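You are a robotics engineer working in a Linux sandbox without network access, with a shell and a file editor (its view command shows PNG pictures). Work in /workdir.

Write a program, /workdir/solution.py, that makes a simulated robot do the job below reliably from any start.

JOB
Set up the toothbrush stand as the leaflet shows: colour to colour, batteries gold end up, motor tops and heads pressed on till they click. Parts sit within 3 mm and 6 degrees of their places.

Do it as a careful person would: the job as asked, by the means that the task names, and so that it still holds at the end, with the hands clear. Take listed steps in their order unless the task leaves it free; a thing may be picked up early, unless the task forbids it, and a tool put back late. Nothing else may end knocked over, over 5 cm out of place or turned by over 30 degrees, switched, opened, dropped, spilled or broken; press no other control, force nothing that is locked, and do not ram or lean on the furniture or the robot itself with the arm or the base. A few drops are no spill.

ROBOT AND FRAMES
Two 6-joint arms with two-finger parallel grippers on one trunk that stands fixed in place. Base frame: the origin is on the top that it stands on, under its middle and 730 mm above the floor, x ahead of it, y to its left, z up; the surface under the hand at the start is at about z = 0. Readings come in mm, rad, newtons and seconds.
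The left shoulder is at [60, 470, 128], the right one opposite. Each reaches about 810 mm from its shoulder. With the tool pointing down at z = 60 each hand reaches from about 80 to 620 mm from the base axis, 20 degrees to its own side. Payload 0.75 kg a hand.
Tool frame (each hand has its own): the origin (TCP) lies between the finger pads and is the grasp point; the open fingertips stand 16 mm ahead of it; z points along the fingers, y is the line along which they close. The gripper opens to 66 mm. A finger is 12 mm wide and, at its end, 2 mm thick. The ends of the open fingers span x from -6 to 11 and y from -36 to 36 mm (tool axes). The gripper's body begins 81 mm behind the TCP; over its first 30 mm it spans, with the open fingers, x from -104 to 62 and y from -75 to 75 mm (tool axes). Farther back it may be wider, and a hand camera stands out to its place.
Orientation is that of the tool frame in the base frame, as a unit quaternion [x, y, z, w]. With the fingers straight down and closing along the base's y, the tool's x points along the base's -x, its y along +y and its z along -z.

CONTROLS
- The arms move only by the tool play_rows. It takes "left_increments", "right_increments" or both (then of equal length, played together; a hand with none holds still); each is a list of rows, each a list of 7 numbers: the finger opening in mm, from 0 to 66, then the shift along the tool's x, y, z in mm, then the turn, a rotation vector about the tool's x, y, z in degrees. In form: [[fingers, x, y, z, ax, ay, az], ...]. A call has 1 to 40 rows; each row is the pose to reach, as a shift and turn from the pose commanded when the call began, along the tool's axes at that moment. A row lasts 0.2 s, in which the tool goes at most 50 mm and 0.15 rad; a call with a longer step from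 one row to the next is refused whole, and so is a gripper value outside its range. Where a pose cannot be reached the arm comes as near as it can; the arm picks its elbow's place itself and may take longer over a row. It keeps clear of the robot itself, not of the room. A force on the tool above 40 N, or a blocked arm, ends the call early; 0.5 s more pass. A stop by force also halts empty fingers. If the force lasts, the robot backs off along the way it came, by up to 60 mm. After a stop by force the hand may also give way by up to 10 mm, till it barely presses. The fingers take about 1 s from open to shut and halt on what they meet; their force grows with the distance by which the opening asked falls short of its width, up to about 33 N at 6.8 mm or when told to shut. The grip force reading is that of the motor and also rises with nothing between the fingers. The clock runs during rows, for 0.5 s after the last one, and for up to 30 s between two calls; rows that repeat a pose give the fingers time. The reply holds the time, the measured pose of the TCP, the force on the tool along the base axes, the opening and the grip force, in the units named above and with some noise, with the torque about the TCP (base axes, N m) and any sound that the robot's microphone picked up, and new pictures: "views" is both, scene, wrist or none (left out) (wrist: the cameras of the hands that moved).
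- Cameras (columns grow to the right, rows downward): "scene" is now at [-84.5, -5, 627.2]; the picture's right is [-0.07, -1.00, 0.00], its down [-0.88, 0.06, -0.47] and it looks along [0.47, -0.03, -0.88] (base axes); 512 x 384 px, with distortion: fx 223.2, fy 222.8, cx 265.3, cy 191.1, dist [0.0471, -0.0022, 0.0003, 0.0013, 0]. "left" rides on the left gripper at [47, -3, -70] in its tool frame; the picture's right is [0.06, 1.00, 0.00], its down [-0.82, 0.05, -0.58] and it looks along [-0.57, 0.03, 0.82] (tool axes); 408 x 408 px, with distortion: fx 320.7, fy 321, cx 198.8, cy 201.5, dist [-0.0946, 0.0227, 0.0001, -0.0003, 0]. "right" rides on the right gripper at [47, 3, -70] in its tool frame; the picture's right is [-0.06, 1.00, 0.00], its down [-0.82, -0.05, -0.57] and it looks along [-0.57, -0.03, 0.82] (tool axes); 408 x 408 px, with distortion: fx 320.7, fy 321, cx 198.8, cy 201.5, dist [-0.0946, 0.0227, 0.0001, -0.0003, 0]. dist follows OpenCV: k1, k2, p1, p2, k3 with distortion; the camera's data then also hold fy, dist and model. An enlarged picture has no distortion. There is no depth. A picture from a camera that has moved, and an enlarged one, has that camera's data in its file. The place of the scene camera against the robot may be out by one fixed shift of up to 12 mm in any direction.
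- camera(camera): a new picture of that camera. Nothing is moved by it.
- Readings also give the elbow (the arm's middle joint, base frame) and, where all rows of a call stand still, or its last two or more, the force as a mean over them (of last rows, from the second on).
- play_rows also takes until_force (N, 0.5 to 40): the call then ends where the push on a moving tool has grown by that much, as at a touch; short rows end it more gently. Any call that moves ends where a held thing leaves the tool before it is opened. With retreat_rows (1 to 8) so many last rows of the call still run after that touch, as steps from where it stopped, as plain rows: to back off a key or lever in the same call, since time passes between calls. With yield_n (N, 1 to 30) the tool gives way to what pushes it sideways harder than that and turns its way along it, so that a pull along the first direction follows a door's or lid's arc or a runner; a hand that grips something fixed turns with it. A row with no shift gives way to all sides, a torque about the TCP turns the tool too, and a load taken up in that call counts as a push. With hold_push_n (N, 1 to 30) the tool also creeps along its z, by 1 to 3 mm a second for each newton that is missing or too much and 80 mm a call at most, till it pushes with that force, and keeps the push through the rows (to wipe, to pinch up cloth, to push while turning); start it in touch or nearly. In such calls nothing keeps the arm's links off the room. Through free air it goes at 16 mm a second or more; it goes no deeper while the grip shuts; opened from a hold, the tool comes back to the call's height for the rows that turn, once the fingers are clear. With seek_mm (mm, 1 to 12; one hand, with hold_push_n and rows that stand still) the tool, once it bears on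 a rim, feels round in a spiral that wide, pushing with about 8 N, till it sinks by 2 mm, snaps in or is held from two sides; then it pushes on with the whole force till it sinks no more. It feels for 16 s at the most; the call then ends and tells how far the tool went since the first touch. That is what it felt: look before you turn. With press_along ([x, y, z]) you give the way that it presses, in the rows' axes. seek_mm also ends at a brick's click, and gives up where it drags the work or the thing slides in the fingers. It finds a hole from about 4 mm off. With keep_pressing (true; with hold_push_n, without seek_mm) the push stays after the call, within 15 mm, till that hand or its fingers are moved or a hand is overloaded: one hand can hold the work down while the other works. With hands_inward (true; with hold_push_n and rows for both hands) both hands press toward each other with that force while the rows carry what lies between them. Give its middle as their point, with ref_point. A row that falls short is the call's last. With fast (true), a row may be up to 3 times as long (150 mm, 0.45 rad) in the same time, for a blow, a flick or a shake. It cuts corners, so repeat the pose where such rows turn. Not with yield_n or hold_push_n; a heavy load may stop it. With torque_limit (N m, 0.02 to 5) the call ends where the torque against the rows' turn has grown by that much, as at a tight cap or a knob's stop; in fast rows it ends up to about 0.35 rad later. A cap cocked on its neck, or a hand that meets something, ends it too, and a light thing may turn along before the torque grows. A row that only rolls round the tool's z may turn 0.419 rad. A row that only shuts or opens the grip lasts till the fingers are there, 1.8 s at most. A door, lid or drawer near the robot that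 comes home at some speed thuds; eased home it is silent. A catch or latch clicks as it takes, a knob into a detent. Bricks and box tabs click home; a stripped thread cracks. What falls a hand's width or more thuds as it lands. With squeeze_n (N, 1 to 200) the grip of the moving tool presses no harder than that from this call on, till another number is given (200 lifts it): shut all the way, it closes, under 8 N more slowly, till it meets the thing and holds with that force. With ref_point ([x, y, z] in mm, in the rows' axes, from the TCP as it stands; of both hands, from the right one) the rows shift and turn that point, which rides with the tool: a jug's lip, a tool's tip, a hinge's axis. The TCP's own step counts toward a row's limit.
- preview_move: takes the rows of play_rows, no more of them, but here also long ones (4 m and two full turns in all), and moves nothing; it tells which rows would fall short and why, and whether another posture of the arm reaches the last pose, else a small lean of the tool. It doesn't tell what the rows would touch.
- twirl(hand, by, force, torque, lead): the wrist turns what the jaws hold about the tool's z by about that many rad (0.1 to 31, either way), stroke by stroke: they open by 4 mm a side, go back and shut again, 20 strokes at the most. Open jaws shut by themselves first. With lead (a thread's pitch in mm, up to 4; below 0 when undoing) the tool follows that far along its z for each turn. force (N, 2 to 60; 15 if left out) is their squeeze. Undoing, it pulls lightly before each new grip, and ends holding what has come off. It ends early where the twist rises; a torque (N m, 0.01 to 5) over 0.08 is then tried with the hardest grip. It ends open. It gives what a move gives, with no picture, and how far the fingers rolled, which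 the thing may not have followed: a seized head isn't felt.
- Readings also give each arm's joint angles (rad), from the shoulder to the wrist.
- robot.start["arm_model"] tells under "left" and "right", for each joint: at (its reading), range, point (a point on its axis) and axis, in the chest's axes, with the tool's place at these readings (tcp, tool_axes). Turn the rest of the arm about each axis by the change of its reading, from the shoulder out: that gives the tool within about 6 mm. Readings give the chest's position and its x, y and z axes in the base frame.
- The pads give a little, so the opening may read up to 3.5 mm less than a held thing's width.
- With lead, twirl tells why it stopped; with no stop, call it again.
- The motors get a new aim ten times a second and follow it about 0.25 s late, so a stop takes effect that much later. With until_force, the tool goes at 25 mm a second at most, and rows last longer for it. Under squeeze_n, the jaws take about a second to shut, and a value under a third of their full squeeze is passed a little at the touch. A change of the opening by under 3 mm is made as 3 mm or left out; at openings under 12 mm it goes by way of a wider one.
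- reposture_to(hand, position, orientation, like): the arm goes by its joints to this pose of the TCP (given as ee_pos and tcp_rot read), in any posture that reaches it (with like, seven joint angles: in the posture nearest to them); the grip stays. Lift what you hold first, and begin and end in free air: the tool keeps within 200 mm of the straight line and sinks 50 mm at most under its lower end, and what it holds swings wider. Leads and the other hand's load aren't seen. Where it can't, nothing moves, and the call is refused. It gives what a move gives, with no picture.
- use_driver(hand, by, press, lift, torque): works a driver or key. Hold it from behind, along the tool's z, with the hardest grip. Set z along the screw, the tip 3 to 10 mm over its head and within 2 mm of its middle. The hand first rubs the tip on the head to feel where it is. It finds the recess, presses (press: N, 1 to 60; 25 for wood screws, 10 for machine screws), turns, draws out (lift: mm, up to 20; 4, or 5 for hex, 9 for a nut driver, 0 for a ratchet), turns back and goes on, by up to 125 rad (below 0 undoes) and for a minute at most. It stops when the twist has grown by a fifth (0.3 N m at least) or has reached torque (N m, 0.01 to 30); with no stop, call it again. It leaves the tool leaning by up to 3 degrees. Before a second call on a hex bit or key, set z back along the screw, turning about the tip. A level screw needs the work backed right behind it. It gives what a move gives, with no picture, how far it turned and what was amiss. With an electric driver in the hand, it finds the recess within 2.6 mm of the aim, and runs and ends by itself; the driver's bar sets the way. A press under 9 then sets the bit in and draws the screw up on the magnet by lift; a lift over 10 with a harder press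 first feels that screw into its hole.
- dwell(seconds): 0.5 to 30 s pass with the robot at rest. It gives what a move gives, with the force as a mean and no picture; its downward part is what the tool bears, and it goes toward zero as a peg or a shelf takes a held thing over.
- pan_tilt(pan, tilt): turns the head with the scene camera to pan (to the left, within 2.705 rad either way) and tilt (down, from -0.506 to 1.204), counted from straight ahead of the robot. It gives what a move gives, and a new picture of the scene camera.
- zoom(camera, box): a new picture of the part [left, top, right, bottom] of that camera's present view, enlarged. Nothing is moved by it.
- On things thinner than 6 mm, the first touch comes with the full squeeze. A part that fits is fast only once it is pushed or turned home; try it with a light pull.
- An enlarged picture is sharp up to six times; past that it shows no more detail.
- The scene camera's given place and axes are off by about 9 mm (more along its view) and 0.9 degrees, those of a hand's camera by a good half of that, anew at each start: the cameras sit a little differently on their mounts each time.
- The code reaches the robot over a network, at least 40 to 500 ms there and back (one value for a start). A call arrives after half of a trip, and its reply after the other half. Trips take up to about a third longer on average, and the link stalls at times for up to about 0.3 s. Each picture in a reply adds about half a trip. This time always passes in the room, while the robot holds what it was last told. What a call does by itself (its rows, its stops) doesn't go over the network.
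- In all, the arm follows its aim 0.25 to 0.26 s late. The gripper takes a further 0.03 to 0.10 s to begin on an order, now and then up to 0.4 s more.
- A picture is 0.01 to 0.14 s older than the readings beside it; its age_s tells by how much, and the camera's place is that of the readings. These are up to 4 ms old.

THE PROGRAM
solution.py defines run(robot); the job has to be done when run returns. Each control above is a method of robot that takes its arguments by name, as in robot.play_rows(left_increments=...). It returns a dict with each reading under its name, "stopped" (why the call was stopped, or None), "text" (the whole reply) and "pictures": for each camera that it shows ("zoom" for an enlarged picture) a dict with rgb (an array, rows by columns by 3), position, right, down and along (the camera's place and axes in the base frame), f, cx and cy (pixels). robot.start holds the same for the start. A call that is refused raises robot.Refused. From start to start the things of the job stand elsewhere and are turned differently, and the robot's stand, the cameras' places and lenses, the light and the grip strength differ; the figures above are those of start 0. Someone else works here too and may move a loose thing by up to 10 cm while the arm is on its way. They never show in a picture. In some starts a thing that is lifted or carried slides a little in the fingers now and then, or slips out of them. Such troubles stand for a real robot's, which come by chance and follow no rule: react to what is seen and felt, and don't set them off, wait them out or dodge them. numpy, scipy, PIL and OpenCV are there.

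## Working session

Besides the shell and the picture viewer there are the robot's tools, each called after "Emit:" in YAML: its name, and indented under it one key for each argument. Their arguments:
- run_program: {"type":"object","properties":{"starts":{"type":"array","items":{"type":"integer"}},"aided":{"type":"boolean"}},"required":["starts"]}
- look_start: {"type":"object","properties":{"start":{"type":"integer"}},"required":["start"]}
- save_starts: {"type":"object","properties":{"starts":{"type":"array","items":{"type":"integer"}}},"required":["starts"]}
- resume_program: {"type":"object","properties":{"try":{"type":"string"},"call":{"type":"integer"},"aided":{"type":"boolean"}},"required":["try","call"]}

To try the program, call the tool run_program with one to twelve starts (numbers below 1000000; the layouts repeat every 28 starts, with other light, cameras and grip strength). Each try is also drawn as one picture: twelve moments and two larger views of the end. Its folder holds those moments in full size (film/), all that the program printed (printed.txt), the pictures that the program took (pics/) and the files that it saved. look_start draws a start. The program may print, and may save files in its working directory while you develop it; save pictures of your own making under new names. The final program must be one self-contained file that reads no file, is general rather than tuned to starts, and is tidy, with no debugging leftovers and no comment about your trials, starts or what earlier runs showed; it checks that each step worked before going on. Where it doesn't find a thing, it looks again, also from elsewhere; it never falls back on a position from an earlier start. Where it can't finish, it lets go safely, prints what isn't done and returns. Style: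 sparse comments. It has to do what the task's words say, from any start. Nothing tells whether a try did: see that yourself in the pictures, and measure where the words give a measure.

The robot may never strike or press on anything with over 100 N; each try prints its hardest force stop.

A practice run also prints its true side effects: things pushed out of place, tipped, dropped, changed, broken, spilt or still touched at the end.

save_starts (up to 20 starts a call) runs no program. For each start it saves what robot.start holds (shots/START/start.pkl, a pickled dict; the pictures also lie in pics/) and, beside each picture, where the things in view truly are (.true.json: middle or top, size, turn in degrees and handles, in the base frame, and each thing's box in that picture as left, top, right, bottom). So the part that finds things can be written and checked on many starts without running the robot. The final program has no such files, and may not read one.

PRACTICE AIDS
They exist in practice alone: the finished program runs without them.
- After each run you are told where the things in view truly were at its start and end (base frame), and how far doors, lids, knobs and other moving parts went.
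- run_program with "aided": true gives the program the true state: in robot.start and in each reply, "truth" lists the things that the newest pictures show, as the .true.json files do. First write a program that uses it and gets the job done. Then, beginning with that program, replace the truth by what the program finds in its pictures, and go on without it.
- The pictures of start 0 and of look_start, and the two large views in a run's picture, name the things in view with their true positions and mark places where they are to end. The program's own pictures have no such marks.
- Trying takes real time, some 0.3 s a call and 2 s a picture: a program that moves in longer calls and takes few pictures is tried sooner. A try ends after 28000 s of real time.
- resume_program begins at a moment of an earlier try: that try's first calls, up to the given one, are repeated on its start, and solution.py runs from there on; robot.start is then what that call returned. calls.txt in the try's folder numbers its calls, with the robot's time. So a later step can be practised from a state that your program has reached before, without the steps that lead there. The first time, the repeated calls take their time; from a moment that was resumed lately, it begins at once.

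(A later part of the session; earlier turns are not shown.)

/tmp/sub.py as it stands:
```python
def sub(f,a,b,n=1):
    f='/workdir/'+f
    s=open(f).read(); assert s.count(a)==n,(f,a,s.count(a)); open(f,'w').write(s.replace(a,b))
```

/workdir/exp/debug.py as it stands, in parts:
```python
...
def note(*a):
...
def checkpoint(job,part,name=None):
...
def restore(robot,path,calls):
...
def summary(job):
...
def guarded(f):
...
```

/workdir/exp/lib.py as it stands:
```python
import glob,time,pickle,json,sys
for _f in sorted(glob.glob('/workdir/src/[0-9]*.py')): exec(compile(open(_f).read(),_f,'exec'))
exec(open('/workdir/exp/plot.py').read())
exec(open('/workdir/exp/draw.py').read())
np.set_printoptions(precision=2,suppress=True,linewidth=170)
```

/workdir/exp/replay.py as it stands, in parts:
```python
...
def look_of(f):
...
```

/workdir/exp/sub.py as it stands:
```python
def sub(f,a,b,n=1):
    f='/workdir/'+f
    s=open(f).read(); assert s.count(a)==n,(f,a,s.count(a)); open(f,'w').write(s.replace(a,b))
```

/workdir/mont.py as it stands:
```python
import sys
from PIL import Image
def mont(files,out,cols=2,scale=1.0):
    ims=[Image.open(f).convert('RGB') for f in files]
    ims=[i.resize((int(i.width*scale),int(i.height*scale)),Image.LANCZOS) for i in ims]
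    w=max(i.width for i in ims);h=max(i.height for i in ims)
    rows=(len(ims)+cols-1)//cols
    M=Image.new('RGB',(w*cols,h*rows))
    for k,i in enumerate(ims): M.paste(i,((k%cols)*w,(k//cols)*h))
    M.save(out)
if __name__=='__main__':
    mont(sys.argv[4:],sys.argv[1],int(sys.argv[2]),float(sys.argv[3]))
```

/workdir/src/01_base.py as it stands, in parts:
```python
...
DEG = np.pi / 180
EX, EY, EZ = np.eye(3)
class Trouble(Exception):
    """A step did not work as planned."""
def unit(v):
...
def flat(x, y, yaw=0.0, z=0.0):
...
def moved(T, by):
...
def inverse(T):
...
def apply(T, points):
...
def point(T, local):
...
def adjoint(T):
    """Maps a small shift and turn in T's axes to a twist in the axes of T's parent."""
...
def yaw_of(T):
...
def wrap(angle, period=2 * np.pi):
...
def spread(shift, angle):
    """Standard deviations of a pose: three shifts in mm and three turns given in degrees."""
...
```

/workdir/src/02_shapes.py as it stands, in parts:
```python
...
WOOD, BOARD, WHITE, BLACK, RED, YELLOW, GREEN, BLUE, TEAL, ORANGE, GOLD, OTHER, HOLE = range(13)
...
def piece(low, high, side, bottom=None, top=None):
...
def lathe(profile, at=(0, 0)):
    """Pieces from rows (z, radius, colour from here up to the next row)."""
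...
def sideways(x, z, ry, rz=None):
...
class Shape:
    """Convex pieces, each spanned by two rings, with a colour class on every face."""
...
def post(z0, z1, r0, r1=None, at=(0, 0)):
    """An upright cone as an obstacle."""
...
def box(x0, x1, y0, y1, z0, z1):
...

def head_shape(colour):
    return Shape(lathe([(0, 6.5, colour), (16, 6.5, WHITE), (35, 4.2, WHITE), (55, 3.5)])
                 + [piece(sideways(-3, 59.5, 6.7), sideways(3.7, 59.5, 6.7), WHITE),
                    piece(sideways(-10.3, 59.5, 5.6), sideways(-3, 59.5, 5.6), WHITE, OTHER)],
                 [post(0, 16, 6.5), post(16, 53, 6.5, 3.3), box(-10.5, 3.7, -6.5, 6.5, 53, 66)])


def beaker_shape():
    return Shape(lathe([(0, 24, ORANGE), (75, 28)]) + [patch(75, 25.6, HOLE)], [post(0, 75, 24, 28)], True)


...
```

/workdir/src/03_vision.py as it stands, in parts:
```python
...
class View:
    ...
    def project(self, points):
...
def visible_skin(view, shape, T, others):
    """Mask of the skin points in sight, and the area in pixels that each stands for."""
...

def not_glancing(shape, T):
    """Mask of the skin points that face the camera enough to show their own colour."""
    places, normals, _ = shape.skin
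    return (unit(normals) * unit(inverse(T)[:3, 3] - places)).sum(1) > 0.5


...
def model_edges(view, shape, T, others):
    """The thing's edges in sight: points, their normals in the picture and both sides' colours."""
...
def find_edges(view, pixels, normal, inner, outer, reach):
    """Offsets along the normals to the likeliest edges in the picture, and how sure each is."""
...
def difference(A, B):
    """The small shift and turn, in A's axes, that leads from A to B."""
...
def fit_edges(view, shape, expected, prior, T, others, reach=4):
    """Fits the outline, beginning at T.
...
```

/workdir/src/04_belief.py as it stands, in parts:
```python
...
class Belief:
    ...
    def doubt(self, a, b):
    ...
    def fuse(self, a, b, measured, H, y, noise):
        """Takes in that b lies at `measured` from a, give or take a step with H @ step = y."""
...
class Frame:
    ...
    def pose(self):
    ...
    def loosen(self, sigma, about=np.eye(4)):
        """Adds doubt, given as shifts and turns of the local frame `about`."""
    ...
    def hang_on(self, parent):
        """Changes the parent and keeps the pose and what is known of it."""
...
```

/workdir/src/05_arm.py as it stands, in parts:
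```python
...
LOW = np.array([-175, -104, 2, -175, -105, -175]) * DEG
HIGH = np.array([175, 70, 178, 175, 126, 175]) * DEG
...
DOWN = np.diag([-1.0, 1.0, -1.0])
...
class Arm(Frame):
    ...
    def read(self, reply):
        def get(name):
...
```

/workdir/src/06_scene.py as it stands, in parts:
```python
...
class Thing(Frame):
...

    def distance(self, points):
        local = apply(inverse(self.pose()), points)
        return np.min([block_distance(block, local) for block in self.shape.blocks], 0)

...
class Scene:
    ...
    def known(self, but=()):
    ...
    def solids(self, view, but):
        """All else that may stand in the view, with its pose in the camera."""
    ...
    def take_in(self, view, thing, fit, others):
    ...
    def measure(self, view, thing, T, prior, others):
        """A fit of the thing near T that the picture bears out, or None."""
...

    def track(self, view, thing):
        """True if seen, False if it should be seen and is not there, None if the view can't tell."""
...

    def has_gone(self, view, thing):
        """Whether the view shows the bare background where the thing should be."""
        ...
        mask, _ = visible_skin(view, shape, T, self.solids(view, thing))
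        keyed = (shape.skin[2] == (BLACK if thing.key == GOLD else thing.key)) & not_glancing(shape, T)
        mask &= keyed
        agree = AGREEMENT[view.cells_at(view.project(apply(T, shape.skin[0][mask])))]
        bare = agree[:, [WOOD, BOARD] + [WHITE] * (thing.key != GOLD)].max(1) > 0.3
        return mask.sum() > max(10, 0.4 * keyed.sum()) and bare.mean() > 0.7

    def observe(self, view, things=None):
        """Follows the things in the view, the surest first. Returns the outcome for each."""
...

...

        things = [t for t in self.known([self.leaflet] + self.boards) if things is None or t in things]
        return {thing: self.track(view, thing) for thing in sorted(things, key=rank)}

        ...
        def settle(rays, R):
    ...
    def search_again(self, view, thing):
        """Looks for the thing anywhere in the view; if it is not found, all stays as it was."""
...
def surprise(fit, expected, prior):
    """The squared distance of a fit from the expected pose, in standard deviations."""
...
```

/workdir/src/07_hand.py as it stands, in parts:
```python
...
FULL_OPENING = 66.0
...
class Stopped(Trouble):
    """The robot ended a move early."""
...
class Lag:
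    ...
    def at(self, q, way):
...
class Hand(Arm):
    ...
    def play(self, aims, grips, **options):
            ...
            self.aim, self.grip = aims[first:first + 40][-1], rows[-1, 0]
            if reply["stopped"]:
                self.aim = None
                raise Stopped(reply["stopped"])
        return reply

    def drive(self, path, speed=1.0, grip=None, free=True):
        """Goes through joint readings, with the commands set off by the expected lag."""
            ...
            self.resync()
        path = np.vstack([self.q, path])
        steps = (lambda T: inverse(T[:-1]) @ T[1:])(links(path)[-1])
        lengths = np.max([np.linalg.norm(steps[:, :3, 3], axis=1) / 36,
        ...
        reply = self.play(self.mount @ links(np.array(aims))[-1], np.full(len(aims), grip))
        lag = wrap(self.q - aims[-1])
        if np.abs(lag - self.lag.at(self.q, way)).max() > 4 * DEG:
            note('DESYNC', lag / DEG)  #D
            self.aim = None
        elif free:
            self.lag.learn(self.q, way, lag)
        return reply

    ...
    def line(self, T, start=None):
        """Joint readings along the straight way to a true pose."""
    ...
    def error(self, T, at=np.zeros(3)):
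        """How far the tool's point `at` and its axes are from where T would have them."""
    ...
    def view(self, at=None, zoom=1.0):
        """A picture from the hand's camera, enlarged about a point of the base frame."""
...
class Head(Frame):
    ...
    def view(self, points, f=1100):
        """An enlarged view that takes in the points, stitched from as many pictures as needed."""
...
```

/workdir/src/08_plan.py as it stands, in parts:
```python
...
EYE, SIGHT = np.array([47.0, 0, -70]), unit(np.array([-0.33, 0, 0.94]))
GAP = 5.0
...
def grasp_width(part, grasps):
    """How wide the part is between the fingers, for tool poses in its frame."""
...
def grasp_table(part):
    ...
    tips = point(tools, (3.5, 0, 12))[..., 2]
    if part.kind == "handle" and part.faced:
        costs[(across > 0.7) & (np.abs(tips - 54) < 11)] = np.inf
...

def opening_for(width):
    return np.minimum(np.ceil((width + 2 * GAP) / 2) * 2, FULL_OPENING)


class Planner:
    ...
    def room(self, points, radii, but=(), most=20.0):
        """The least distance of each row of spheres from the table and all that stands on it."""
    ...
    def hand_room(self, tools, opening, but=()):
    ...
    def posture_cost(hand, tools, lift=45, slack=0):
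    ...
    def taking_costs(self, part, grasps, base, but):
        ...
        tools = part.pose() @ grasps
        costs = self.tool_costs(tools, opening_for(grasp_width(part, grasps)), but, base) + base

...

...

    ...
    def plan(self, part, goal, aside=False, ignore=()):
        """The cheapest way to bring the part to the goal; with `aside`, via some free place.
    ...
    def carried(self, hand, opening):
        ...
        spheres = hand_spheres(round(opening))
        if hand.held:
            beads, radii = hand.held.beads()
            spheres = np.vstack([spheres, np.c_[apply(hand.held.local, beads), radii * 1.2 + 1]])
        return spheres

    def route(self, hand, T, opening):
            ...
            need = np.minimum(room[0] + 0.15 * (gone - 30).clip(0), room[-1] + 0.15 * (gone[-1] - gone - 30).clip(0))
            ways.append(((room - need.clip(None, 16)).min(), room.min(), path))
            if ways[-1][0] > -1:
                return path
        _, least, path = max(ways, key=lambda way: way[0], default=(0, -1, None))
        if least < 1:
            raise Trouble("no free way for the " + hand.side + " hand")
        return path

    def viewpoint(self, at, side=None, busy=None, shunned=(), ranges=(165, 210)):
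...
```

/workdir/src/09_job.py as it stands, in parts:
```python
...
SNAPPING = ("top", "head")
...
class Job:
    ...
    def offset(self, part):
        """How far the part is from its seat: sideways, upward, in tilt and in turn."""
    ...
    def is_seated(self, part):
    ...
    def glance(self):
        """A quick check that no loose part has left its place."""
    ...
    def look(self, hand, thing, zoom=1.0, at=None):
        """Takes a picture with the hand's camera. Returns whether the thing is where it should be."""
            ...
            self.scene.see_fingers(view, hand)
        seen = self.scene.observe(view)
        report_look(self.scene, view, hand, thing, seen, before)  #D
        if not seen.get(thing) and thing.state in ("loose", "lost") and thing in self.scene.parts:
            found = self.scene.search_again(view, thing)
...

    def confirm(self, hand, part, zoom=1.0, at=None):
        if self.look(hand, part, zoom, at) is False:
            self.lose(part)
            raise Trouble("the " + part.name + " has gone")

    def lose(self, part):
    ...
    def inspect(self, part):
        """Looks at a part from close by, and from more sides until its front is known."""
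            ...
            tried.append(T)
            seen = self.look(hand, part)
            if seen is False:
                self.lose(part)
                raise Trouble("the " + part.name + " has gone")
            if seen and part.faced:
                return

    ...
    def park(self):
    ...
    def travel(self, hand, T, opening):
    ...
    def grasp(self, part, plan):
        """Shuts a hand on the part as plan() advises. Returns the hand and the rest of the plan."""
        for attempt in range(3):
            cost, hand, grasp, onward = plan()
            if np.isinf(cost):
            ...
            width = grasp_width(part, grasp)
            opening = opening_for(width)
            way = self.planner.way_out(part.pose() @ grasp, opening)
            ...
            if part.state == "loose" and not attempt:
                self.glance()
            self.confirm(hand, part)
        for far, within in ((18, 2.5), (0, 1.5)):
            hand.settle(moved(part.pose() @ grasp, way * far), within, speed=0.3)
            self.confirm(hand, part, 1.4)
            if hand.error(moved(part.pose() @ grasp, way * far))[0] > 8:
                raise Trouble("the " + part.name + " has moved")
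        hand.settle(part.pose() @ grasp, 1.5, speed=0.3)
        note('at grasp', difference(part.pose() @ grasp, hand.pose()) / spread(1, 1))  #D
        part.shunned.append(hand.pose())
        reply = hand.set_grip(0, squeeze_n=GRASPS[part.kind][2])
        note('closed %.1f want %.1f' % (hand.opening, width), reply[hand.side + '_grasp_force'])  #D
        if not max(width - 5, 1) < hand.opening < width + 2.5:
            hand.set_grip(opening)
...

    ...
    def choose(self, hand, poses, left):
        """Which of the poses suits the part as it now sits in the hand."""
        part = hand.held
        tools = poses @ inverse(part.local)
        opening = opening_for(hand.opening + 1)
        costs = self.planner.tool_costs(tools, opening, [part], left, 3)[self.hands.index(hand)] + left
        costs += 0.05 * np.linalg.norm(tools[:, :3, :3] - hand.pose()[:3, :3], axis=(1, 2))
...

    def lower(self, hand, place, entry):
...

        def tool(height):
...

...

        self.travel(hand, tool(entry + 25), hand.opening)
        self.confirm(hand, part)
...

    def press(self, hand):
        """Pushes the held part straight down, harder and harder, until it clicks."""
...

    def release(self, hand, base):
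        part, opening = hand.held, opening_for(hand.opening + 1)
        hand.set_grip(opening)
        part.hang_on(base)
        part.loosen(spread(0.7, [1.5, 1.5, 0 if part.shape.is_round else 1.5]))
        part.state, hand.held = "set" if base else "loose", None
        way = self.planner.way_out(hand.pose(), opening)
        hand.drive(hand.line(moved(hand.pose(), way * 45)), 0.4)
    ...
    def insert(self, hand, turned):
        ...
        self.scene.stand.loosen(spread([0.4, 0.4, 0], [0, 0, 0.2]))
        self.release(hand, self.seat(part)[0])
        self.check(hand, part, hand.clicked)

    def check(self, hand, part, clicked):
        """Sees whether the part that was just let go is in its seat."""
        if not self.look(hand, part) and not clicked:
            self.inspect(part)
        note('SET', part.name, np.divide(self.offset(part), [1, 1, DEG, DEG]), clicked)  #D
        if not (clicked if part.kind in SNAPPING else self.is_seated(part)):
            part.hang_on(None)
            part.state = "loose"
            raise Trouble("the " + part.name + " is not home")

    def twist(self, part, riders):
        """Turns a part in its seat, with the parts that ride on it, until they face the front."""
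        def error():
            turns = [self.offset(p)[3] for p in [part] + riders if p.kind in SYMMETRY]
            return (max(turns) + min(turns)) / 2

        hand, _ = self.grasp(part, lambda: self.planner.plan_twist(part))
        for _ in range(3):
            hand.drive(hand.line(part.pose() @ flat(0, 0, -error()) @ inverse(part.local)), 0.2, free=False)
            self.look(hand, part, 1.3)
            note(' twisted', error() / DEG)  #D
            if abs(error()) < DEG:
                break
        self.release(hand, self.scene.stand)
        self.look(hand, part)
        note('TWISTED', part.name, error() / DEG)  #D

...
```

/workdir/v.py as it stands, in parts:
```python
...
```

View /tmp/a.png

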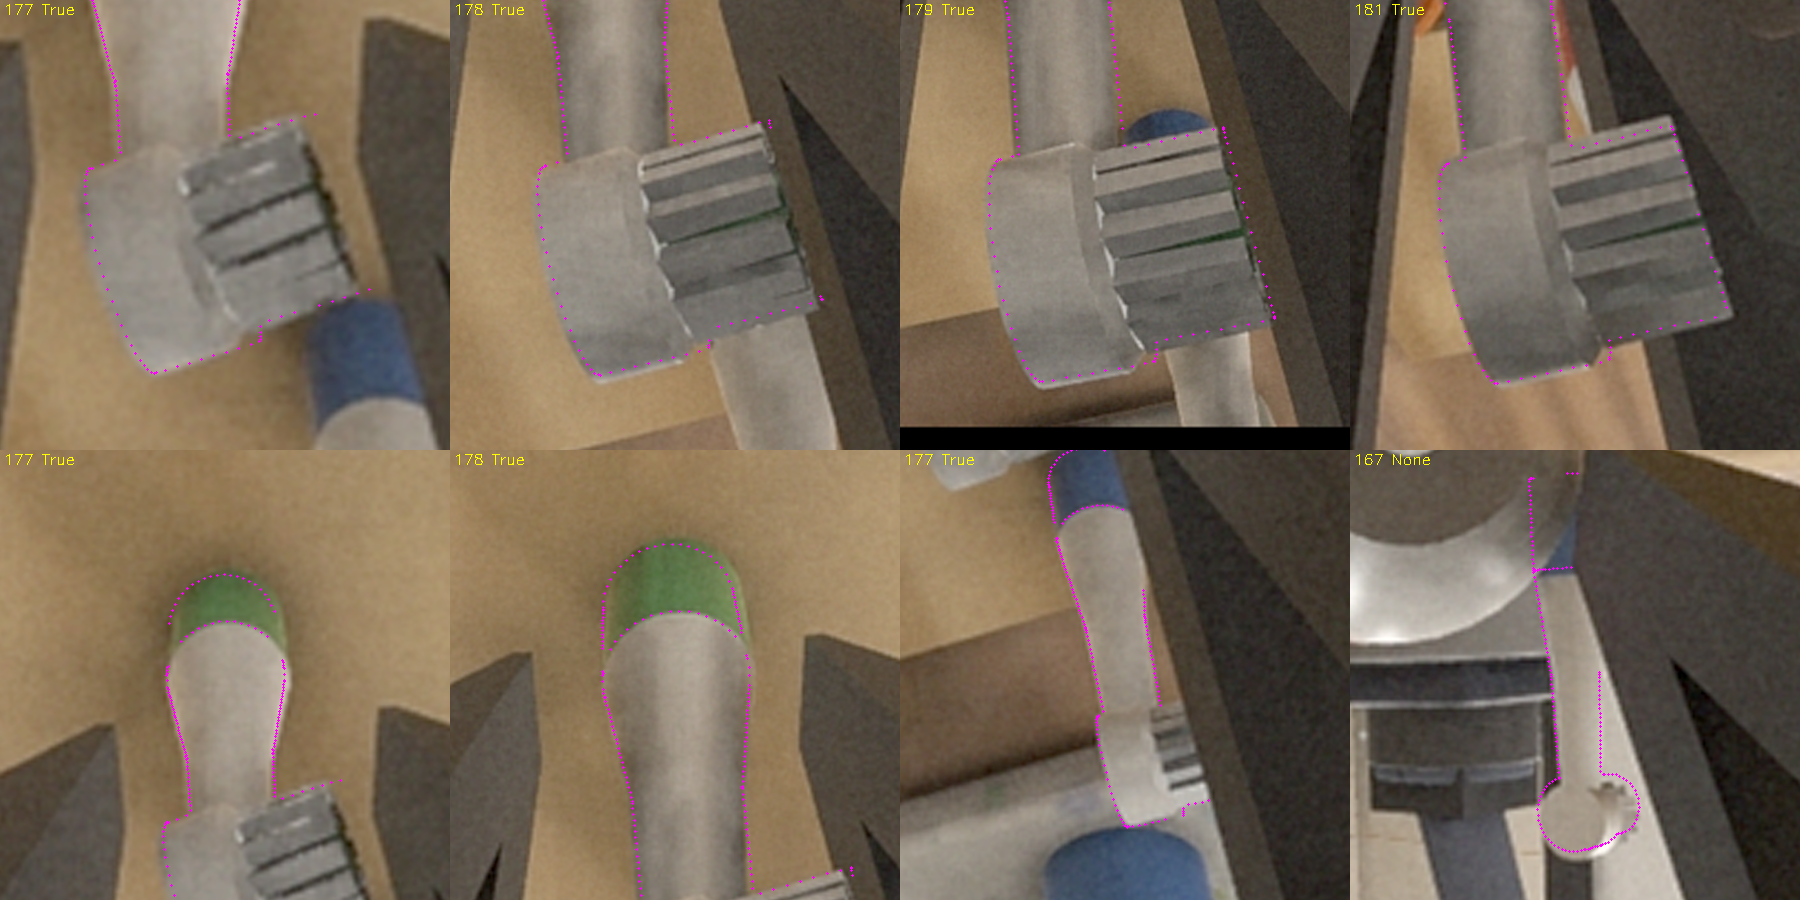

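```bash
cd /workdir; cat > /tmp/p.py <<'E'
exec(open('exp/sub.py').read())
s=open('src/06_scene.py').read(); i=s.index('    def track(self'); j=s.index('    def has_gone')
open('src/06_scene.py','w').write(s[:i]+'''    def track(self, view, thing, keen=False):
        """True if seen, False if it should be seen and is not there, None if the view can't tell.

        Where the expected pose fits badly (if keen: less than well), a slip is allowed for.
        """
        T = inverse(view.camera.pose()) @ thing.pose()
        shape, others = thing.shape, self.solids(view, thing)
        mask, area = visible_skin(view, shape, T, others)
        share = mask.sum() / max((area > 0).sum(), 1)
        if area[mask].sum() < 150 or share < (0.25 if thing in self.parts else 0.03):
            return None
        prior = self.belief.doubt(view.camera, thing)
        fit = self.measure(view, thing, T, prior, others)
        if fit and surprise(fit, T, prior) > 25:
            fit = None
        if share > 0.35 and (fit is None or keen and fit[2] < 0.85):
            slip, about = thing.slip()
            A = adjoint(about) * slip
            wide = self.measure(view, thing, T, prior + A @ A.T, others)
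            if wide and wide[2] > max(0.65, fit[2] + 0.1 if fit else 0):
                excess = surprise(wide, T, prior + A @ A.T)
                if excess < (25 if thing.state == "held" else 12):
                    fit = wide
                    if surprise(wide, T, prior) > 12:
                        thing.loosen(slip * max(1, np.sqrt(excess)), about)
        if fit:
            self.take_in(view, thing, fit, others)
            return True
        return False if self.has_gone(view, thing) else None

'''+s[j:])
sub('src/06_scene.py','''    def distance(self, points):
        local''','''    def slip(self):
        """How much it may have moved unnoticed, and about which of its points."""
        turning = 6 * (not self.shape.is_round)
        if not len(self.girth):
            return spread([4, 4, 0], [0, 0, 2]), np.eye(4)
        if self.state == "set":
            play = 0.3 if self.parent.state == "set" else 1.5
            return spread([play / 2, play / 2, 0.5], [play, play, turning]), np.eye(4)
        return spread(4, [6, 6, turning]), pose(p=self.shape.middle)

    def distance(self, points):
        local''')
sub('src/06_scene.py','''    def observe(self, view, things=None):''','''    def observe(self, view, target=None):''')
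sub('src/06_scene.py','''        things = [t for t in self.known([self.leaflet] + self.boards) if things is None or t in things]
        return {thing: self.track(view, thing) for thing in sorted(things, key=rank)}''','''        things = sorted(self.known([self.leaflet] + self.boards), key=rank)
        return {thing: self.track(view, thing, thing is target) for thing in things}''')
sub('src/09_job.py','''        seen = self.scene.observe(view)
        report_look''','''        if hand.held:
            hand.held.loosen(spread(0.2, [0.4, 0.4, 0.4 * (not hand.held.shape.is_round)]),
                             pose(p=inverse(hand.held.local)[:3, 3]))
        seen = self.scene.observe(view, thing)
        report_look''')
# limits and escapes
sub('src/07_hand.py','''        path = np.vstack([self.q, path])
''','''        path = np.vstack([self.q, np.clip(path, LOW + 2 * DEG, HIGH - 2 * DEG)])
''')
sub('src/07_hand.py','''            if reply["stopped"]:
                self.aim = None
                raise Stopped(reply["stopped"])
''','''            if reply["stopped"] or "out of reach" in reply["text"]:
                self.aim = None
                raise Stopped(reply["stopped"] or "out of reach")
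''')
sub('src/07_hand.py','''        lag = wrap(self.q - aims[-1])
        if np.abs(lag - self.lag.at(self.q, way)).max() > 4 * DEG:
            note('DESYNC', lag / DEG)  #D
            self.aim = None
        elif free:
''','''        lag = wrap(self.q - aims[-1])
        if np.abs(lag - self.lag.at(self.q, way)).max() > 5 * DEG:
            note('DESYNC', lag / DEG)  #D
            self.aim = None
            raise Stopped("the " + self.side + " hand does not follow")
        if free:
''')
sub('src/08_plan.py','''            if (path < LOW + 2 * DEG).any() or (path > HIGH - 2 * DEG).any() \\
                    or np.abs(np.diff(path, axis=0)).max() > 0.5:
                continue
''','''            path = np.vstack([hand.q, np.clip(path, LOW + 2 * DEG, HIGH - 2 * DEG)])
            if np.abs(np.diff(path, axis=0)).max() > 0.5:
                continue
''')
sub('src/08_plan.py','''            ways.append(((room - need.clip(None, 16)).min(), room.min(), path))
            if ways[-1][0] > -1:
                return path
        _, least, path = max(ways, key=lambda way: way[0], default=(0, -1, None))
        if least < 1:
            raise Trouble("no free way for the " + hand.side + " hand")
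        return path
''','''            ways.append(((room - need.clip(None, 16)).min(), (room - need.clip(None, 2)).min(), path))
            if ways[-1][0] > -1:
                return path
        _, least, path = max(ways, key=lambda way: way[0], default=(0, -9, None))
        if least < -1.5:
            note('route', len(ways), least, start[:3, 3], T[:3, 3])  #D
            raise Trouble("no free way for the " + hand.side + " hand")
        return path
''')
# the camera has to see the part from its side
sub('src/08_plan.py','''    if part.kind == "handle" and part.faced:''','''    if part.kind in ("top", "head", "battery"):
        sights = [unit(point(tools, EYE - EZ * back) - part.spot)[..., 2] for back in (0, 45)]
        costs += np.maximum(16 - np.arccos(np.abs(sights).max(0)) / DEG, 0) / 2
    if part.kind == "handle" and part.faced:''')
s=open('src/09_job.py').read(); i=s.index('        self.travel(hand, tool(entry + 25)'); j=s.index('    def press(')
open('src/09_job.py','w').write(s[:i]+'''        def hover():
            for _ in range(6):
                if np.hypot(*off()[:2]) > 10 or np.linalg.norm(off()[3:]) > 12 * DEG:
                    self.travel(hand, tool(entry + 25), hand.opening)
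                    self.confirm(hand, part)
                hand.drive(hand.line(tool(entry + 6)), 0.3)
                self.confirm(hand, part, 1.3, np.zeros(3))
                note(' hover', off() / spread(1, 1))  #D
                miss = max(np.hypot(*off()[:2]) / within, np.linalg.norm(off()[3:]) / (1.5 * DEG))
                if miss < 1:
                    break
            if miss > 2.5:
                raise Trouble("the " + part.name + " cannot be lined up")

        self.travel(hand, tool(entry + 25), hand.opening)
        self.confirm(hand, part)
        for _ in range(6):
            hover()
            hand.drive(hand.line(tool(entry - 8 if entry else -2)), 0.15, free=False)
            note(' entered', off() / spread(1, 1), hand.force)  #D
            if not entry:
                return
            if off()[2] < entry - 3 and np.hypot(*off()[:2]) < 4:
                hand.drive(hand.line(tool(1 if part.kind == "battery" else -2)), 0.2, free=False)
                note(' down', off() / spread(1, 1), hand.force)  #D
                return
            hand.drive(hand.line(moved(hand.pose(), EZ * (entry + 6 - off()[2]))), 0.3)
            self.seat(part)[0].loosen(spread([0.3, 0.3, 0], [0.3, 0.3, 0.3]))
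        raise Trouble("the " + part.name + " does not go in")

'''+s[j:])
sub('src/09_job.py','''        part.state, hand.held = "set" if base else "loose", None
''','''        part.state, hand.held = "loose", None
''')
s=open('src/09_job.py').read(); i=s.index('    def check('); j=s.index('    def twist(')
open('src/09_job.py','w').write(s[:i]+'''    def check(self, hand, part, clicked):
        """Sees whether the part that was just let go is in its seat."""
        if clicked:
            self.settle_in(part)
        if not self.look(hand, part) and not clicked:
            self.inspect(part)
        note('SET', part.name, np.divide(self.offset(part), [1, 1, DEG, DEG]), clicked)  #D
        if not clicked:
            if part.kind in SNAPPING or not self.is_seated(part):
                part.hang_on(None)
                raise Trouble("the " + part.name + " is not home")
            self.settle_in(part)

    def settle_in(self, part):
        """Takes in that the part is in its seat, which leaves it little play."""
        base, seat = self.seat(part)
        part.hang_on(base)
        T = inverse(base.pose()) @ seat @ flat(0, 0, yaw_of(inverse(seat) @ part.pose()))
        play = {"beaker": 1.0, "tube": 1.5, "handle": 0.8, "battery": 0.6}.get(part.kind, 0.3)
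        H = np.eye(6)[:5] / spread([play / 2, play / 2, 0.3], play)[:5, None]
        self.belief.fuse(base, part, T, H, np.zeros(5), np.eye(5))
        part.state = "set"

'''+s[j:])
sub('src/09_job.py','''        self.release(hand, self.scene.stand)
        self.look(hand, part)
''','''        self.release(hand, self.scene.stand)
        self.check(hand, part, False)
''')
sub('src/09_job.py','''                self.release(hand, self.seat(part)[0])
            hand.drive''','''                self.release(hand, self.seat(part)[0])
                self.settle_in(part)
            hand.drive''')
sub('src/09_job.py','''        if not seen.get(thing) and thing.state in ("loose", "lost") and thing in self.scene.parts:''','''        if not seen.get(thing) and thing.state == "loose" and thing.parent is None and thing in self.scene.parts:''')
sub('src/09_job.py','''        if self.look(hand, part, zoom, at) is False:
            self.lose(part)
            raise Trouble("the " + part.name + " has gone")
''','''        seen = self.look(hand, part, zoom, at)
        if seen is False:
            self.lose(part)
            raise Trouble("the " + part.name + " has gone")
        return seen
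''')
sub('src/09_job.py','''        for attempt in range(3):
            cost, hand, grasp, onward = plan()''','''        seen = False
        for attempt in range(3):
            cost, hand, grasp, onward = plan()''')
sub('src/09_job.py','''                self.glance()
            self.confirm(hand, part)
        for far, within in ((18, 2.5), (0, 1.5)):
            hand.settle(moved(part.pose() @ grasp, way * far), within, speed=0.3)
            self.confirm(hand, part, 1.4)
            if hand.error(moved(part.pose() @ grasp, way * far))[0] > 8:
                raise Trouble("the " + part.name + " has moved")
        hand.settle(part.pose() @ grasp, 1.5, speed=0.3)
        note('at grasp', difference(part.pose() @ grasp, hand.pose()) / spread(1, 1))  #D
        part.shunned.append(hand.pose())
''','''                self.glance()
            seen = self.confirm(hand, part)
        part.shunned.append(hand.pose())
        for far, within in ((18, 2.5), (0, 1.5)):
            hand.settle(moved(part.pose() @ grasp, way * far), within, speed=0.3)
            seen = self.confirm(hand, part, 1.4) or seen
            if not seen and len(part.shunned) < 3:
                raise Trouble("the " + part.name + " cannot be made out")
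            if hand.error(moved(part.pose() @ grasp, way * far))[0] > 8:
                raise Trouble("the " + part.name + " has moved")
        hand.settle(part.pose() @ grasp, 1.5, speed=0.3)
        note('at grasp', difference(part.pose() @ grasp, hand.pose()) / spread(1, 1))  #D
''')
sub('src/09_job.py','''            seen = self.look(hand, part)
            if seen is False:
                self.lose(part)
                raise Trouble("the " + part.name + " has gone")
            if seen and part.faced:''','''            if self.confirm(hand, part) and part.faced:''')
E
python3 /tmp/p.py; cat > exp/e9.py <<'E'
def run(robot):
    def f():
        job=restore(robot,'/workdir/runs/016_start0/state30.pkl',30); hand=job.hands[1]
        for colour,azs in (('red',range(0,360,30)),('yellow',range(15,360,60))):
          part=job.part('head',colour); part.shape=head_shape(part.key)
          for az in azs:
            G=flat(0,0,az*DEG)@pose(DOWN,EZ*13-DOWN@[3.5,0,13]); T=part.pose()@G
            if np.isinf(job.planner.posture_cost(hand,T)) or job.planner.hand_room(T,24,[part])<4: continue
            job.travel(hand,moved(T,EZ*70),24); job.look(hand,part,1.8)
            hand.drive(hand.line(moved(part.pose()@G,EZ*25)),.4); job.look(hand,part,1.3)
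            hand.drive(hand.line(moved(part.pose()@G,EZ*2)),.3); job.look(hand,part,1); note('az',az,yaw_of(part.pose())/DEG-90)
            hand.drive(hand.line(moved(hand.pose(),EZ*70)),.6)
    guarded(f)
E
ls runs/016_start0/state*.pkl | head -3; python3 build.py debug e9; python3 -c "import solution"
```

```text
runs/016_start0/state108.pkl
runs/016_start0/state128.pkl
runs/016_start0/state149.pkl
```

```bash
cd /workdir; ls runs/016_start0/state*.pkl | xargs -n1 basename | sort -V | tr '\n' ' '
```

```text
state30.pkl state52.pkl state73.pkl state85.pkl state108.pkl state128.pkl state149.pkl state166.pkl state187.pkl state208.pkl state228.pkl state249.pkl state271.pkl state297.pkl state311.pkl state332.pkl state355.pkl state378.pkl state405.pkl state441.pkl state465.pkl state485.pkl state514.pkl 
```

Emit:
resume_program:
  try: "016_start0"
  call: 30

```text
start 0: the program ran to its end; ended at 148 s after 45 calls; force stops 1, the hardest at 42 N; side effects: none; picture: runs/017_start0/film.png
truly, at the start (base frame, mm): red brush handle middle [258.0, 306.0, 47.0], turned 178.0 degrees; black brush battery middle [202.0, 382.0, 7.0], turned -1.0 degrees; yellow brush handle middle [331.0, 290.0, 47.0], turned -147.0 degrees; black brush battery middle [275.0, 260.0, 33.0], turned -32.0 degrees; green brush handle middle [213.0, 186.0, 47.0], turned 67.0 degrees; black brush battery middle [325.0, 330.0, 33.0], turned 66.0 degrees; blue brush handle middle [292.0, 205.0, 47.0], turned -122.0 degrees; black brush battery middle [249.0, 123.0, 25.0], turned 148.0 degrees; orange rinse beaker middle [355.0, 210.0, 46.0], turned -90.0 degrees; teal toothpaste tube middle [291.0, -271.0, 63.0], turned 25.0 degrees; red motor top middle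 [404.0, -286.0, 13.0], turned -48.0 degrees; red brush head middle [199.0, -362.0, 41.0], turned -93.0 degrees; yellow motor top middle [330.0, -143.0, 13.0], turned 106.0 degrees; yellow brush head middle [201.0, -308.0, 41.0], turned -93.0 degrees; green motor top middle [402.0, -168.0, 13.0], turned 104.0 degrees; green brush head middle [204.0, -254.0, 41.0], turned -93.0 degrees
truly, at the end (base frame, mm): red brush handle middle [258.0, 306.0, 47.0], turned 178.0 degrees; black brush battery middle [202.0, 382.0, 7.0], turned -1.0 degrees; yellow brush handle middle [331.0, 290.0, 47.0], turned -147.0 degrees; black brush battery middle [275.0, 260.0, 33.0], turned -32.0 degrees; green brush handle middle [213.0, 186.0, 47.0], turned 67.0 degrees; black brush battery middle [325.0, 330.0, 33.0], turned 66.0 degrees; blue brush handle middle [292.0, 205.0, 47.0], turned -122.0 degrees; black brush battery middle [249.0, 123.0, 25.0], turned 148.0 degrees; orange rinse beaker middle [355.0, 210.0, 46.0], turned -90.0 degrees; teal toothpaste tube middle [291.0, -271.0, 63.0], turned 25.0 degrees; red motor top middle [404.0, -286.0, 13.0], turned -48.0 degrees; red brush head middle [170.0, -360.0, 14.0], turned 120.0 degrees; yellow motor top middle [330.0, -143.0, 13.0], turned 106.0 degrees; yellow brush head middle [202.0, -308.0, 41.0], turned -97.0 degrees; green motor top middle [402.0, -168.0, 13.0], turned 104.0 degrees; green brush head middle [204.0, -254.0, 41.0], turned -93.0 degrees
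EXC
```

```bash
cd /workdir; cat runs/017_start0/dbg.txt | sed 's/  */ /g' | cut -c1-250 | tail -22; ls runs/017_start0 | tr '\n' ' '
```

```text
50 v16 True d [ 0.2 0.4 0.3 -0.1 0. -0.1] cam 0.6 n1
50 az 60 -92.85526902641712
53 v17 True d [-0.7 -0.5 -0.3 -0.1 0.1 -0.1] cam 0.4 n2
55 v18 True d [-0.3 1. -0.4 -0. 0. 0. ] cam 0.9 n2
57 v19 True d [ 0.1 0.2 0.3 -0. -0.1 -0.1] cam 0.4 n2
57 az 90 -92.88230332859243
60 v20 True d [ 0.1 -0.5 -1. 0. 0. -0.5] cam 1.4 n1
62 v21 True d [ 0. 0.4 0.4 0.1 -0.3 0.2] cam 0.6 n1
64 v22 True d [-0.1 0.1 0.4 -0. -0.2 0.2] cam 0.5 n2
64 az 120 -92.93754983209386
67 v23 None d [-0.1 -0.5 0.3 -0.1 -0.1 0. ] cam 0.4 n1
67 searched False 24
69 v25 None d [0. 0. 0. 0. 0. 0.] cam 0.0 n0
69 searched False 26
71 v27 None d [ 0. 0. 0. -0. 0. 0.] cam 0.0 n0
71 searched False 28
71 az 150 -92.9541773835697
74 v29 None d [ 0.6 -0.7 1.6 0.2 -0.5 -0. ] cam 2.3 n1
74 searched True 30
75 STOPPED stopped in row 30 (right hand): the force on the tool passed its limit at 42 N (the readings are from after the stop); the commanded pose is now the measured one
75 Traceback (most recent call last): | File "solution.py", line 2302, in guarded | try: f() | File "solution.py", line 2316, in f | hand.drive(hand.line(moved(part.pose()@G,EZ*25)),.4); job.look(hand,part,1.3) | File "solution.py", line 1337, in dri
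75 time 60
calls.txt dbg.txt film film.png l008.pkl l009.pkl l010.pkl l011.pkl l012.pkl l013.pkl l014.pkl l015.pkl l016.pkl l017.pkl l018.pkl l019.pkl l020.pkl l021.pkl l022.pkl l023.pkl l025.pkl l027.pkl l029.pkl log.pkl pics printed.txt solution.py v008.jpg v009.jpg v010.jpg v011.jpg v012.jpg v013.jpg v014.jpg v015.jpg v016.jpg v017.jpg v018.jpg v019.jpg v020.jpg v021.jpg v022.jpg v023.jpg v024.jpg v025.jpg v026.jpg v027.jpg v028.jpg v029.jpg v030.jpg 
```

```bash
cd /workdir; python3 v.py 017 9 12 15 18 21 23 25 27 29 30 10 19; grep ' az ' runs/017_start0/dbg.txt
```

```text
36 az 0 -92.38636100467085
43 az 30 -92.54252243508661
50 az 60 -92.85526902641712
57 az 90 -92.88230332859243
64 az 120 -92.93754983209386
71 az 150 -92.9541773835697
```

View /tmp/a.png

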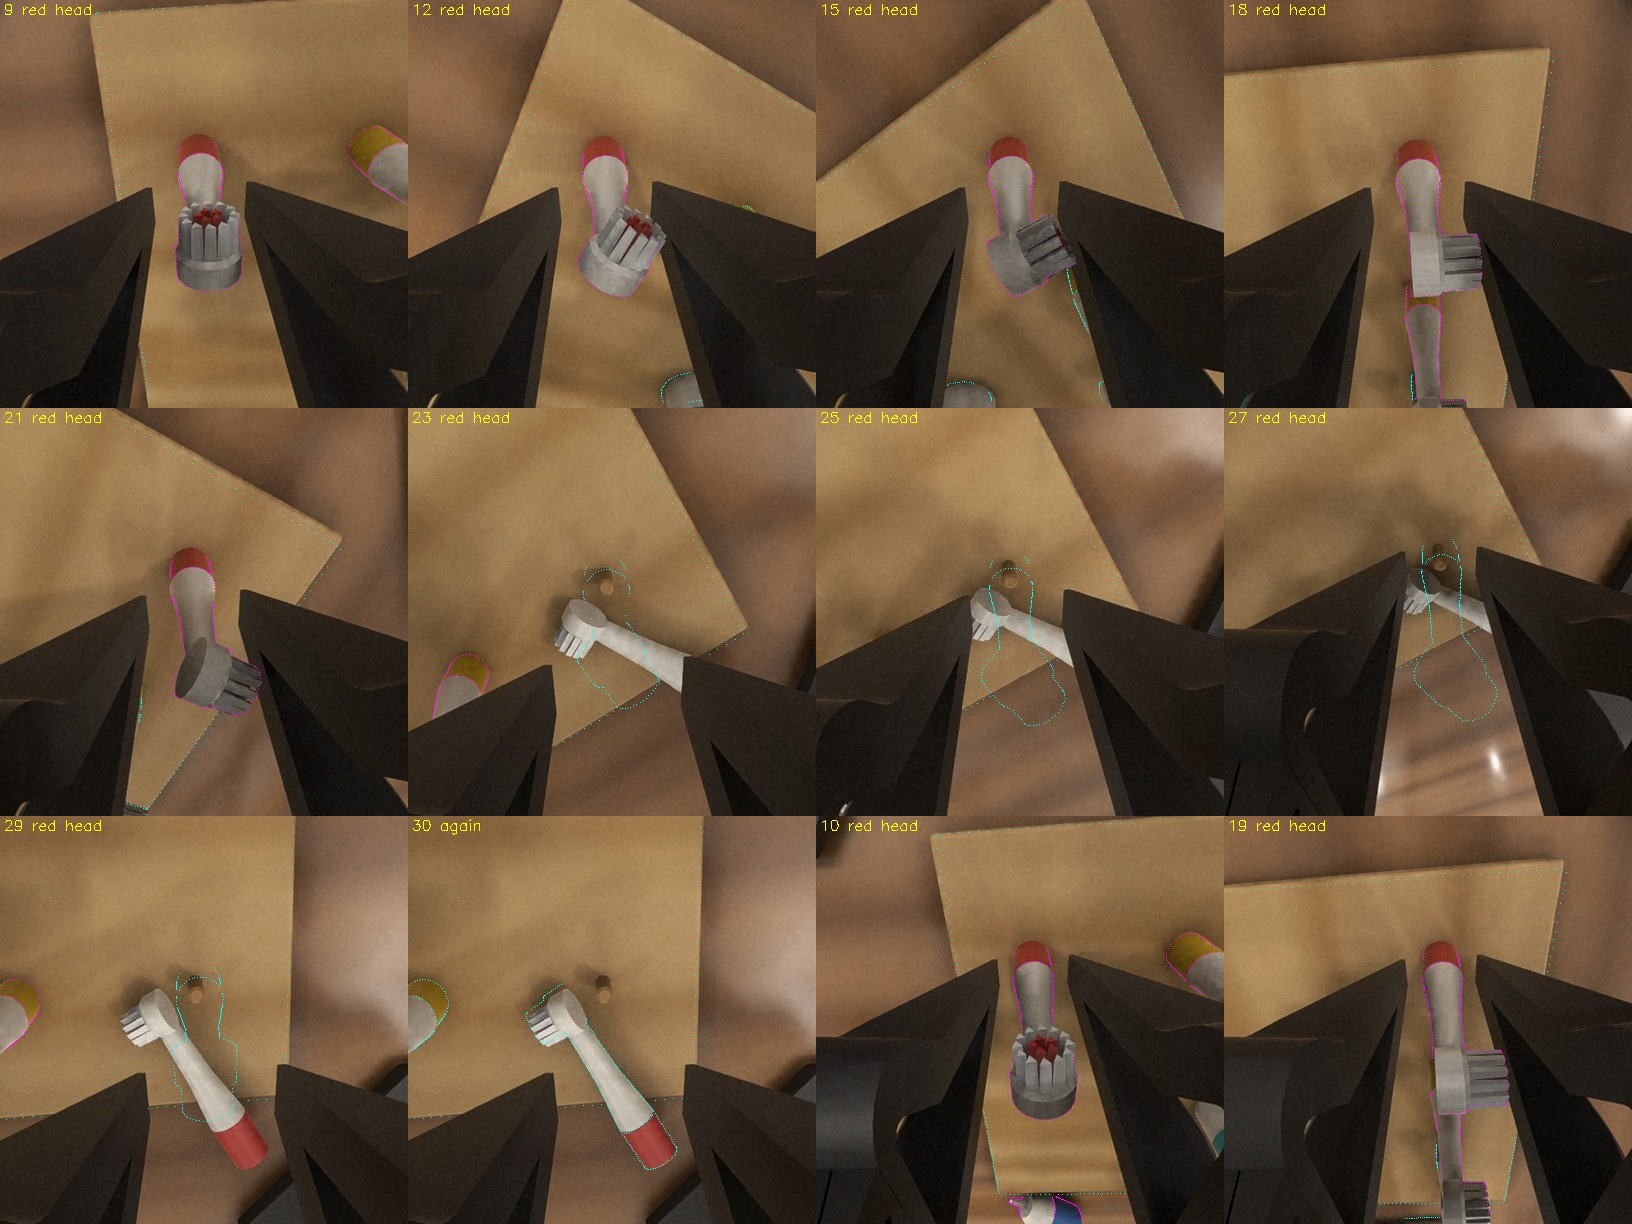

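```bash
cd /workdir; cat > exp/t_head.py <<'E'
exec(open('/workdir/exp/replay.py').read())
looks=[]
for f in sorted(glob.glob('runs/017_start0/l0*.pkl'))[:15]+['runs/017_start0/l029.pkl']+['runs/016_start0/l%03d.pkl'%n for n in (177,178,179,180,181,183)]:
    sc,v,t=look_of(f)
    if '029' in f:
        sc.top=np.array([[0,0,-1e4]]); sc.search_again(v,t)
    T=inverse(v.camera.pose())@t.pose(); others=sc.solids(v,t); P=sc.belief.doubt(v.camera,t)
    fit=sc.measure(v,t,T,P,others)
    if fit: looks.append((v,fit[0],others,t.key))
P=np.diag(spread(2,3)**2)
names='r0 r1 z1 r2 z2 r3 zd rd xb xf rb xt'.split(); x0=np.array([6.5,6.7,17,4.4,35,3.5,59.5,7,3.7,-2.5,5.6,-10.3])
def shape_of(x,c):
    r0,r1,z1,r2,z2,r3,zd,rd,xb,xf,rb,xt=x
    return Shape(lathe([(0,r0,c),(z1,r1,WHITE),(z2,r2,WHITE),(55,r3)])+[piece(sideways(xf,zd,rd),sideways(xb,zd,rd),WHITE),piece(sideways(xt,zd,rb),sideways(xf,zd,rb),WHITE,OTHER)],pitch=.5,count=20)
def cost(x,verbose=False):
    S={c:shape_of(x,c) for c in (RED,GREEN)}; out=[]
    for v,T,others,c in looks:
        s=S[c]; fit=fit_edges(v,s,T,P,T,others,3)
        pts,n,i,o,_=model_edges(v,s,fit[0],others); off,sure=find_edges(v,v.project(apply(fit[0],pts)),n,i,o,4)
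        mm=off*apply(fit[0],pts)[:,2]/v.f; out.append((np.average(np.log(1+(mm/.15)**2).clip(0,2.5),weights=sure+.02),fit[2],yaw_of(v.camera.pose()@fit[0])/DEG-90))
    if verbose: print(np.array(out).T)
    return np.mean(out,0)[0]
x=x0.copy(); best=cost(x,True); step=np.array([.2,.15,.5,.15,2,.15,.4,.15,.25,.3,.2,.3])
for it in range(4):
    for k in range(len(x)):
        c=[cost(x+s*step*np.eye(len(x))[k]) for s in (-1,1)]; bend=c[0]+c[1]-2*best
        d=np.clip((c[0]-c[1])/(2*bend),-1.5,1.5) if bend>0 else np.sign(c[0]-c[1])
        y=x+d*step*np.eye(len(x))[k]; cy=cost(y)
        if cy<best: x,best=y,cy
    print(it,'%.3f'%best,dict(zip(names,x.round(2).tolist())),flush=True)
cost(x,True)
E
time python3 exp/t_head.py
```

```text
[[   0.64    0.96    0.55    0.72    1.22    0.79    0.85    0.83    0.54    0.52    0.62    0.52    0.97    0.92    0.71    0.85    1.08    0.73    0.55    0.48
     0.71    0.65]
 [   0.78    0.93    0.91    0.87    0.91    0.85    0.83    0.87    0.9     0.86    0.84    0.84    0.82    0.78    0.86    0.84    0.93    0.85    0.82    0.7
     0.82    0.78]
 [ -92.4   -93.6   -93.27  -94.17  -95.06  -94.1   -93.31  -92.57  -94.89  -94.59  -92.4   -95.2   -92.97  -92.94  -91.2  -154.36  -96.41  -91.91  -96.71  -96.24
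   -90.43  -90.81]]
0 0.496 {'r0': 6.3, 'r1': 6.84, 'z1': 17.5, 'r2': 4.4, 'z2': 35.0, 'r3': 3.5, 'zd': 59.9, 'rd': 6.89, 'xb': 3.32, 'xf': -2.05, 'rb': 5.8, 'xt': -10.36}
1 0.446 {'r0': 6.3, 'r1': 6.81, 'z1': 17.5, 'r2': 4.4, 'z2': 35.14, 'r3': 3.44, 'zd': 59.92, 'rd': 6.84, 'xb': 3.32, 'xf': -2.08, 'rb': 5.94, 'xt': -10.36}
2 0.436 {'r0': 6.3, 'r1': 6.8, 'z1': 17.5, 'r2': 4.4, 'z2': 35.35, 'r3': 3.45, 'zd': 59.92, 'rd': 6.84, 'xb': 3.18, 'xf': -2.11, 'rb': 5.94, 'xt': -10.36}
3 0.435 {'r0': 6.3, 'r1': 6.8, 'z1': 17.5, 'r2': 4.39, 'z2': 35.35, 'r3': 3.45, 'zd': 59.92, 'rd': 6.84, 'xb': 3.18, 'xf': -2.1, 'rb': 5.94, 'xt': -10.36}
[[   0.15    0.19    0.69    0.1     0.22    0.57    0.26    0.44    0.27    0.56    0.71    0.61    0.42    0.5     0.48    0.61    0.66    0.52    0.28    0.36
     0.5     0.47]
 [   1.      0.98    0.9     1.      0.96    0.93    0.94    0.91    0.99    0.93    0.9     0.95    0.96    0.9     0.93    0.86    0.99    0.89    0.99    0.81
     0.85    0.83]
 [ -93.5   -91.98  -92.09  -92.78  -93.25  -92.94  -93.07  -93.07  -91.8   -93.98  -92.24  -91.15  -94.92  -95.43  -94.04 -154.16  -93.48  -92.07  -92.44  -92.75
   -88.7   -89.44]]
real	3m26.659s
user	3m26.387s
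sys	0m0.368s
```

```bash
cd /workdir; cat > /tmp/p.py <<'E'
exec(open('exp/sub.py').read())
s=open('src/02_shapes.py').read(); i=s.index('def head_shape'); j=s.index('def beaker_shape')
open('src/02_shapes.py','w').write(s[:i]+'''def head_shape(colour):
    neck = lathe([(0, 6.35, colour), (17.5, 6.8, WHITE), (35.3, 4.4, WHITE), (55, 3.45)])
    brush = [piece(sideways(-2.1, 59.9, 6.85), sideways(3.2, 59.9, 6.85), WHITE),
             piece(sideways(-10.35, 59.9, 5.95), sideways(-2.1, 59.9, 5.95), WHITE, OTHER)]
    return Shape(neck + brush,
                 [post(0, 17, 6.5), post(17, 53, 6.5, 3.3), box(-10.5, 3.3, -6.7, 6.7, 53, 67)])


'''+s[j:])
sub('src/03_vision.py','''def not_glancing(shape, T):''','''def not_glancing(shape, T, least=0.5):''')
sub('src/03_vision.py','''- places)).sum(1) > 0.5''','''- places)).sum(1) > least''')
sub('src/06_scene.py','''        keyed = (shape.skin[2] == (BLACK if thing.key == GOLD else thing.key)) & not_glancing(shape, T)
''','''        key = BLACK if thing.key == GOLD else thing.key
        keyed = (shape.skin[2] == key) & not_glancing(shape, T, 0.2)
''')
sub('src/06_scene.py','''        return mask.sum() > max(10, 0.4 * keyed.sum()) and bare.mean() > 0.7''','''        return mask.sum() > max(10, 0.4 * keyed.sum()) and bare.mean() > 0.6 \\
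            and (agree[:, key] > 0).mean() < 0.25''')
sub('src/08_plan.py','''def opening_for(width):
    return np.minimum(np.ceil((width + 2 * GAP) / 2) * 2, FULL_OPENING)
''','''def opening_for(part, grasps):
    """An opening with which the fingers pass all that the part has above the grasp."""
    width = grasp_width(part, grasps)
    across, along = np.abs(grasps[..., 0, 1]), np.abs(grasps[..., 1, 1])
    passes = np.abs(grasps[..., 2, 2]) > 0.8
    if part.kind == "head":
        width = np.maximum(width, 2 * (10.5 * across + 7 * along) * passes + 2)
    if part.kind == "tube":
        width = np.maximum(width, 43 * along * passes)
    return np.minimum(np.ceil(width / 2 + GAP) * 2, FULL_OPENING)
''')
sub('src/08_plan.py','opening_for(grasp_width(part, grasps))','opening_for(part, grasps)',2)
sub('src/09_job.py','opening = opening_for(width)','opening = opening_for(part, grasp)')
sub('src/09_job.py','''        opening = opening_for(hand.opening + 1)
''','''        opening = opening_for(part, inverse(part.local))
''')
sub('src/09_job.py','''        part, opening = hand.held, opening_for(hand.opening + 1)
''','''        part = hand.held
        opening = max(opening_for(part, inverse(part.local)), min(hand.opening + 9, FULL_OPENING))
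''')
E
python3 /tmp/p.py; cat > exp/e9.py <<'E'
def run(robot):
    def f():
        job=restore(robot,'/workdir/runs/016_start0/state514.pkl',514)
        for p in job.scene.parts:
            if p.kind=='head': p.shape=head_shape(p.key)
            if p.state=='set': job.settle_in(p)
        job.work(); job.park(); checkpoint(job,job.scene.stand); summary(job)
    guarded(f)
E
python3 build.py debug e9; python3 -c "import solution"
```

```text
(no output)
```

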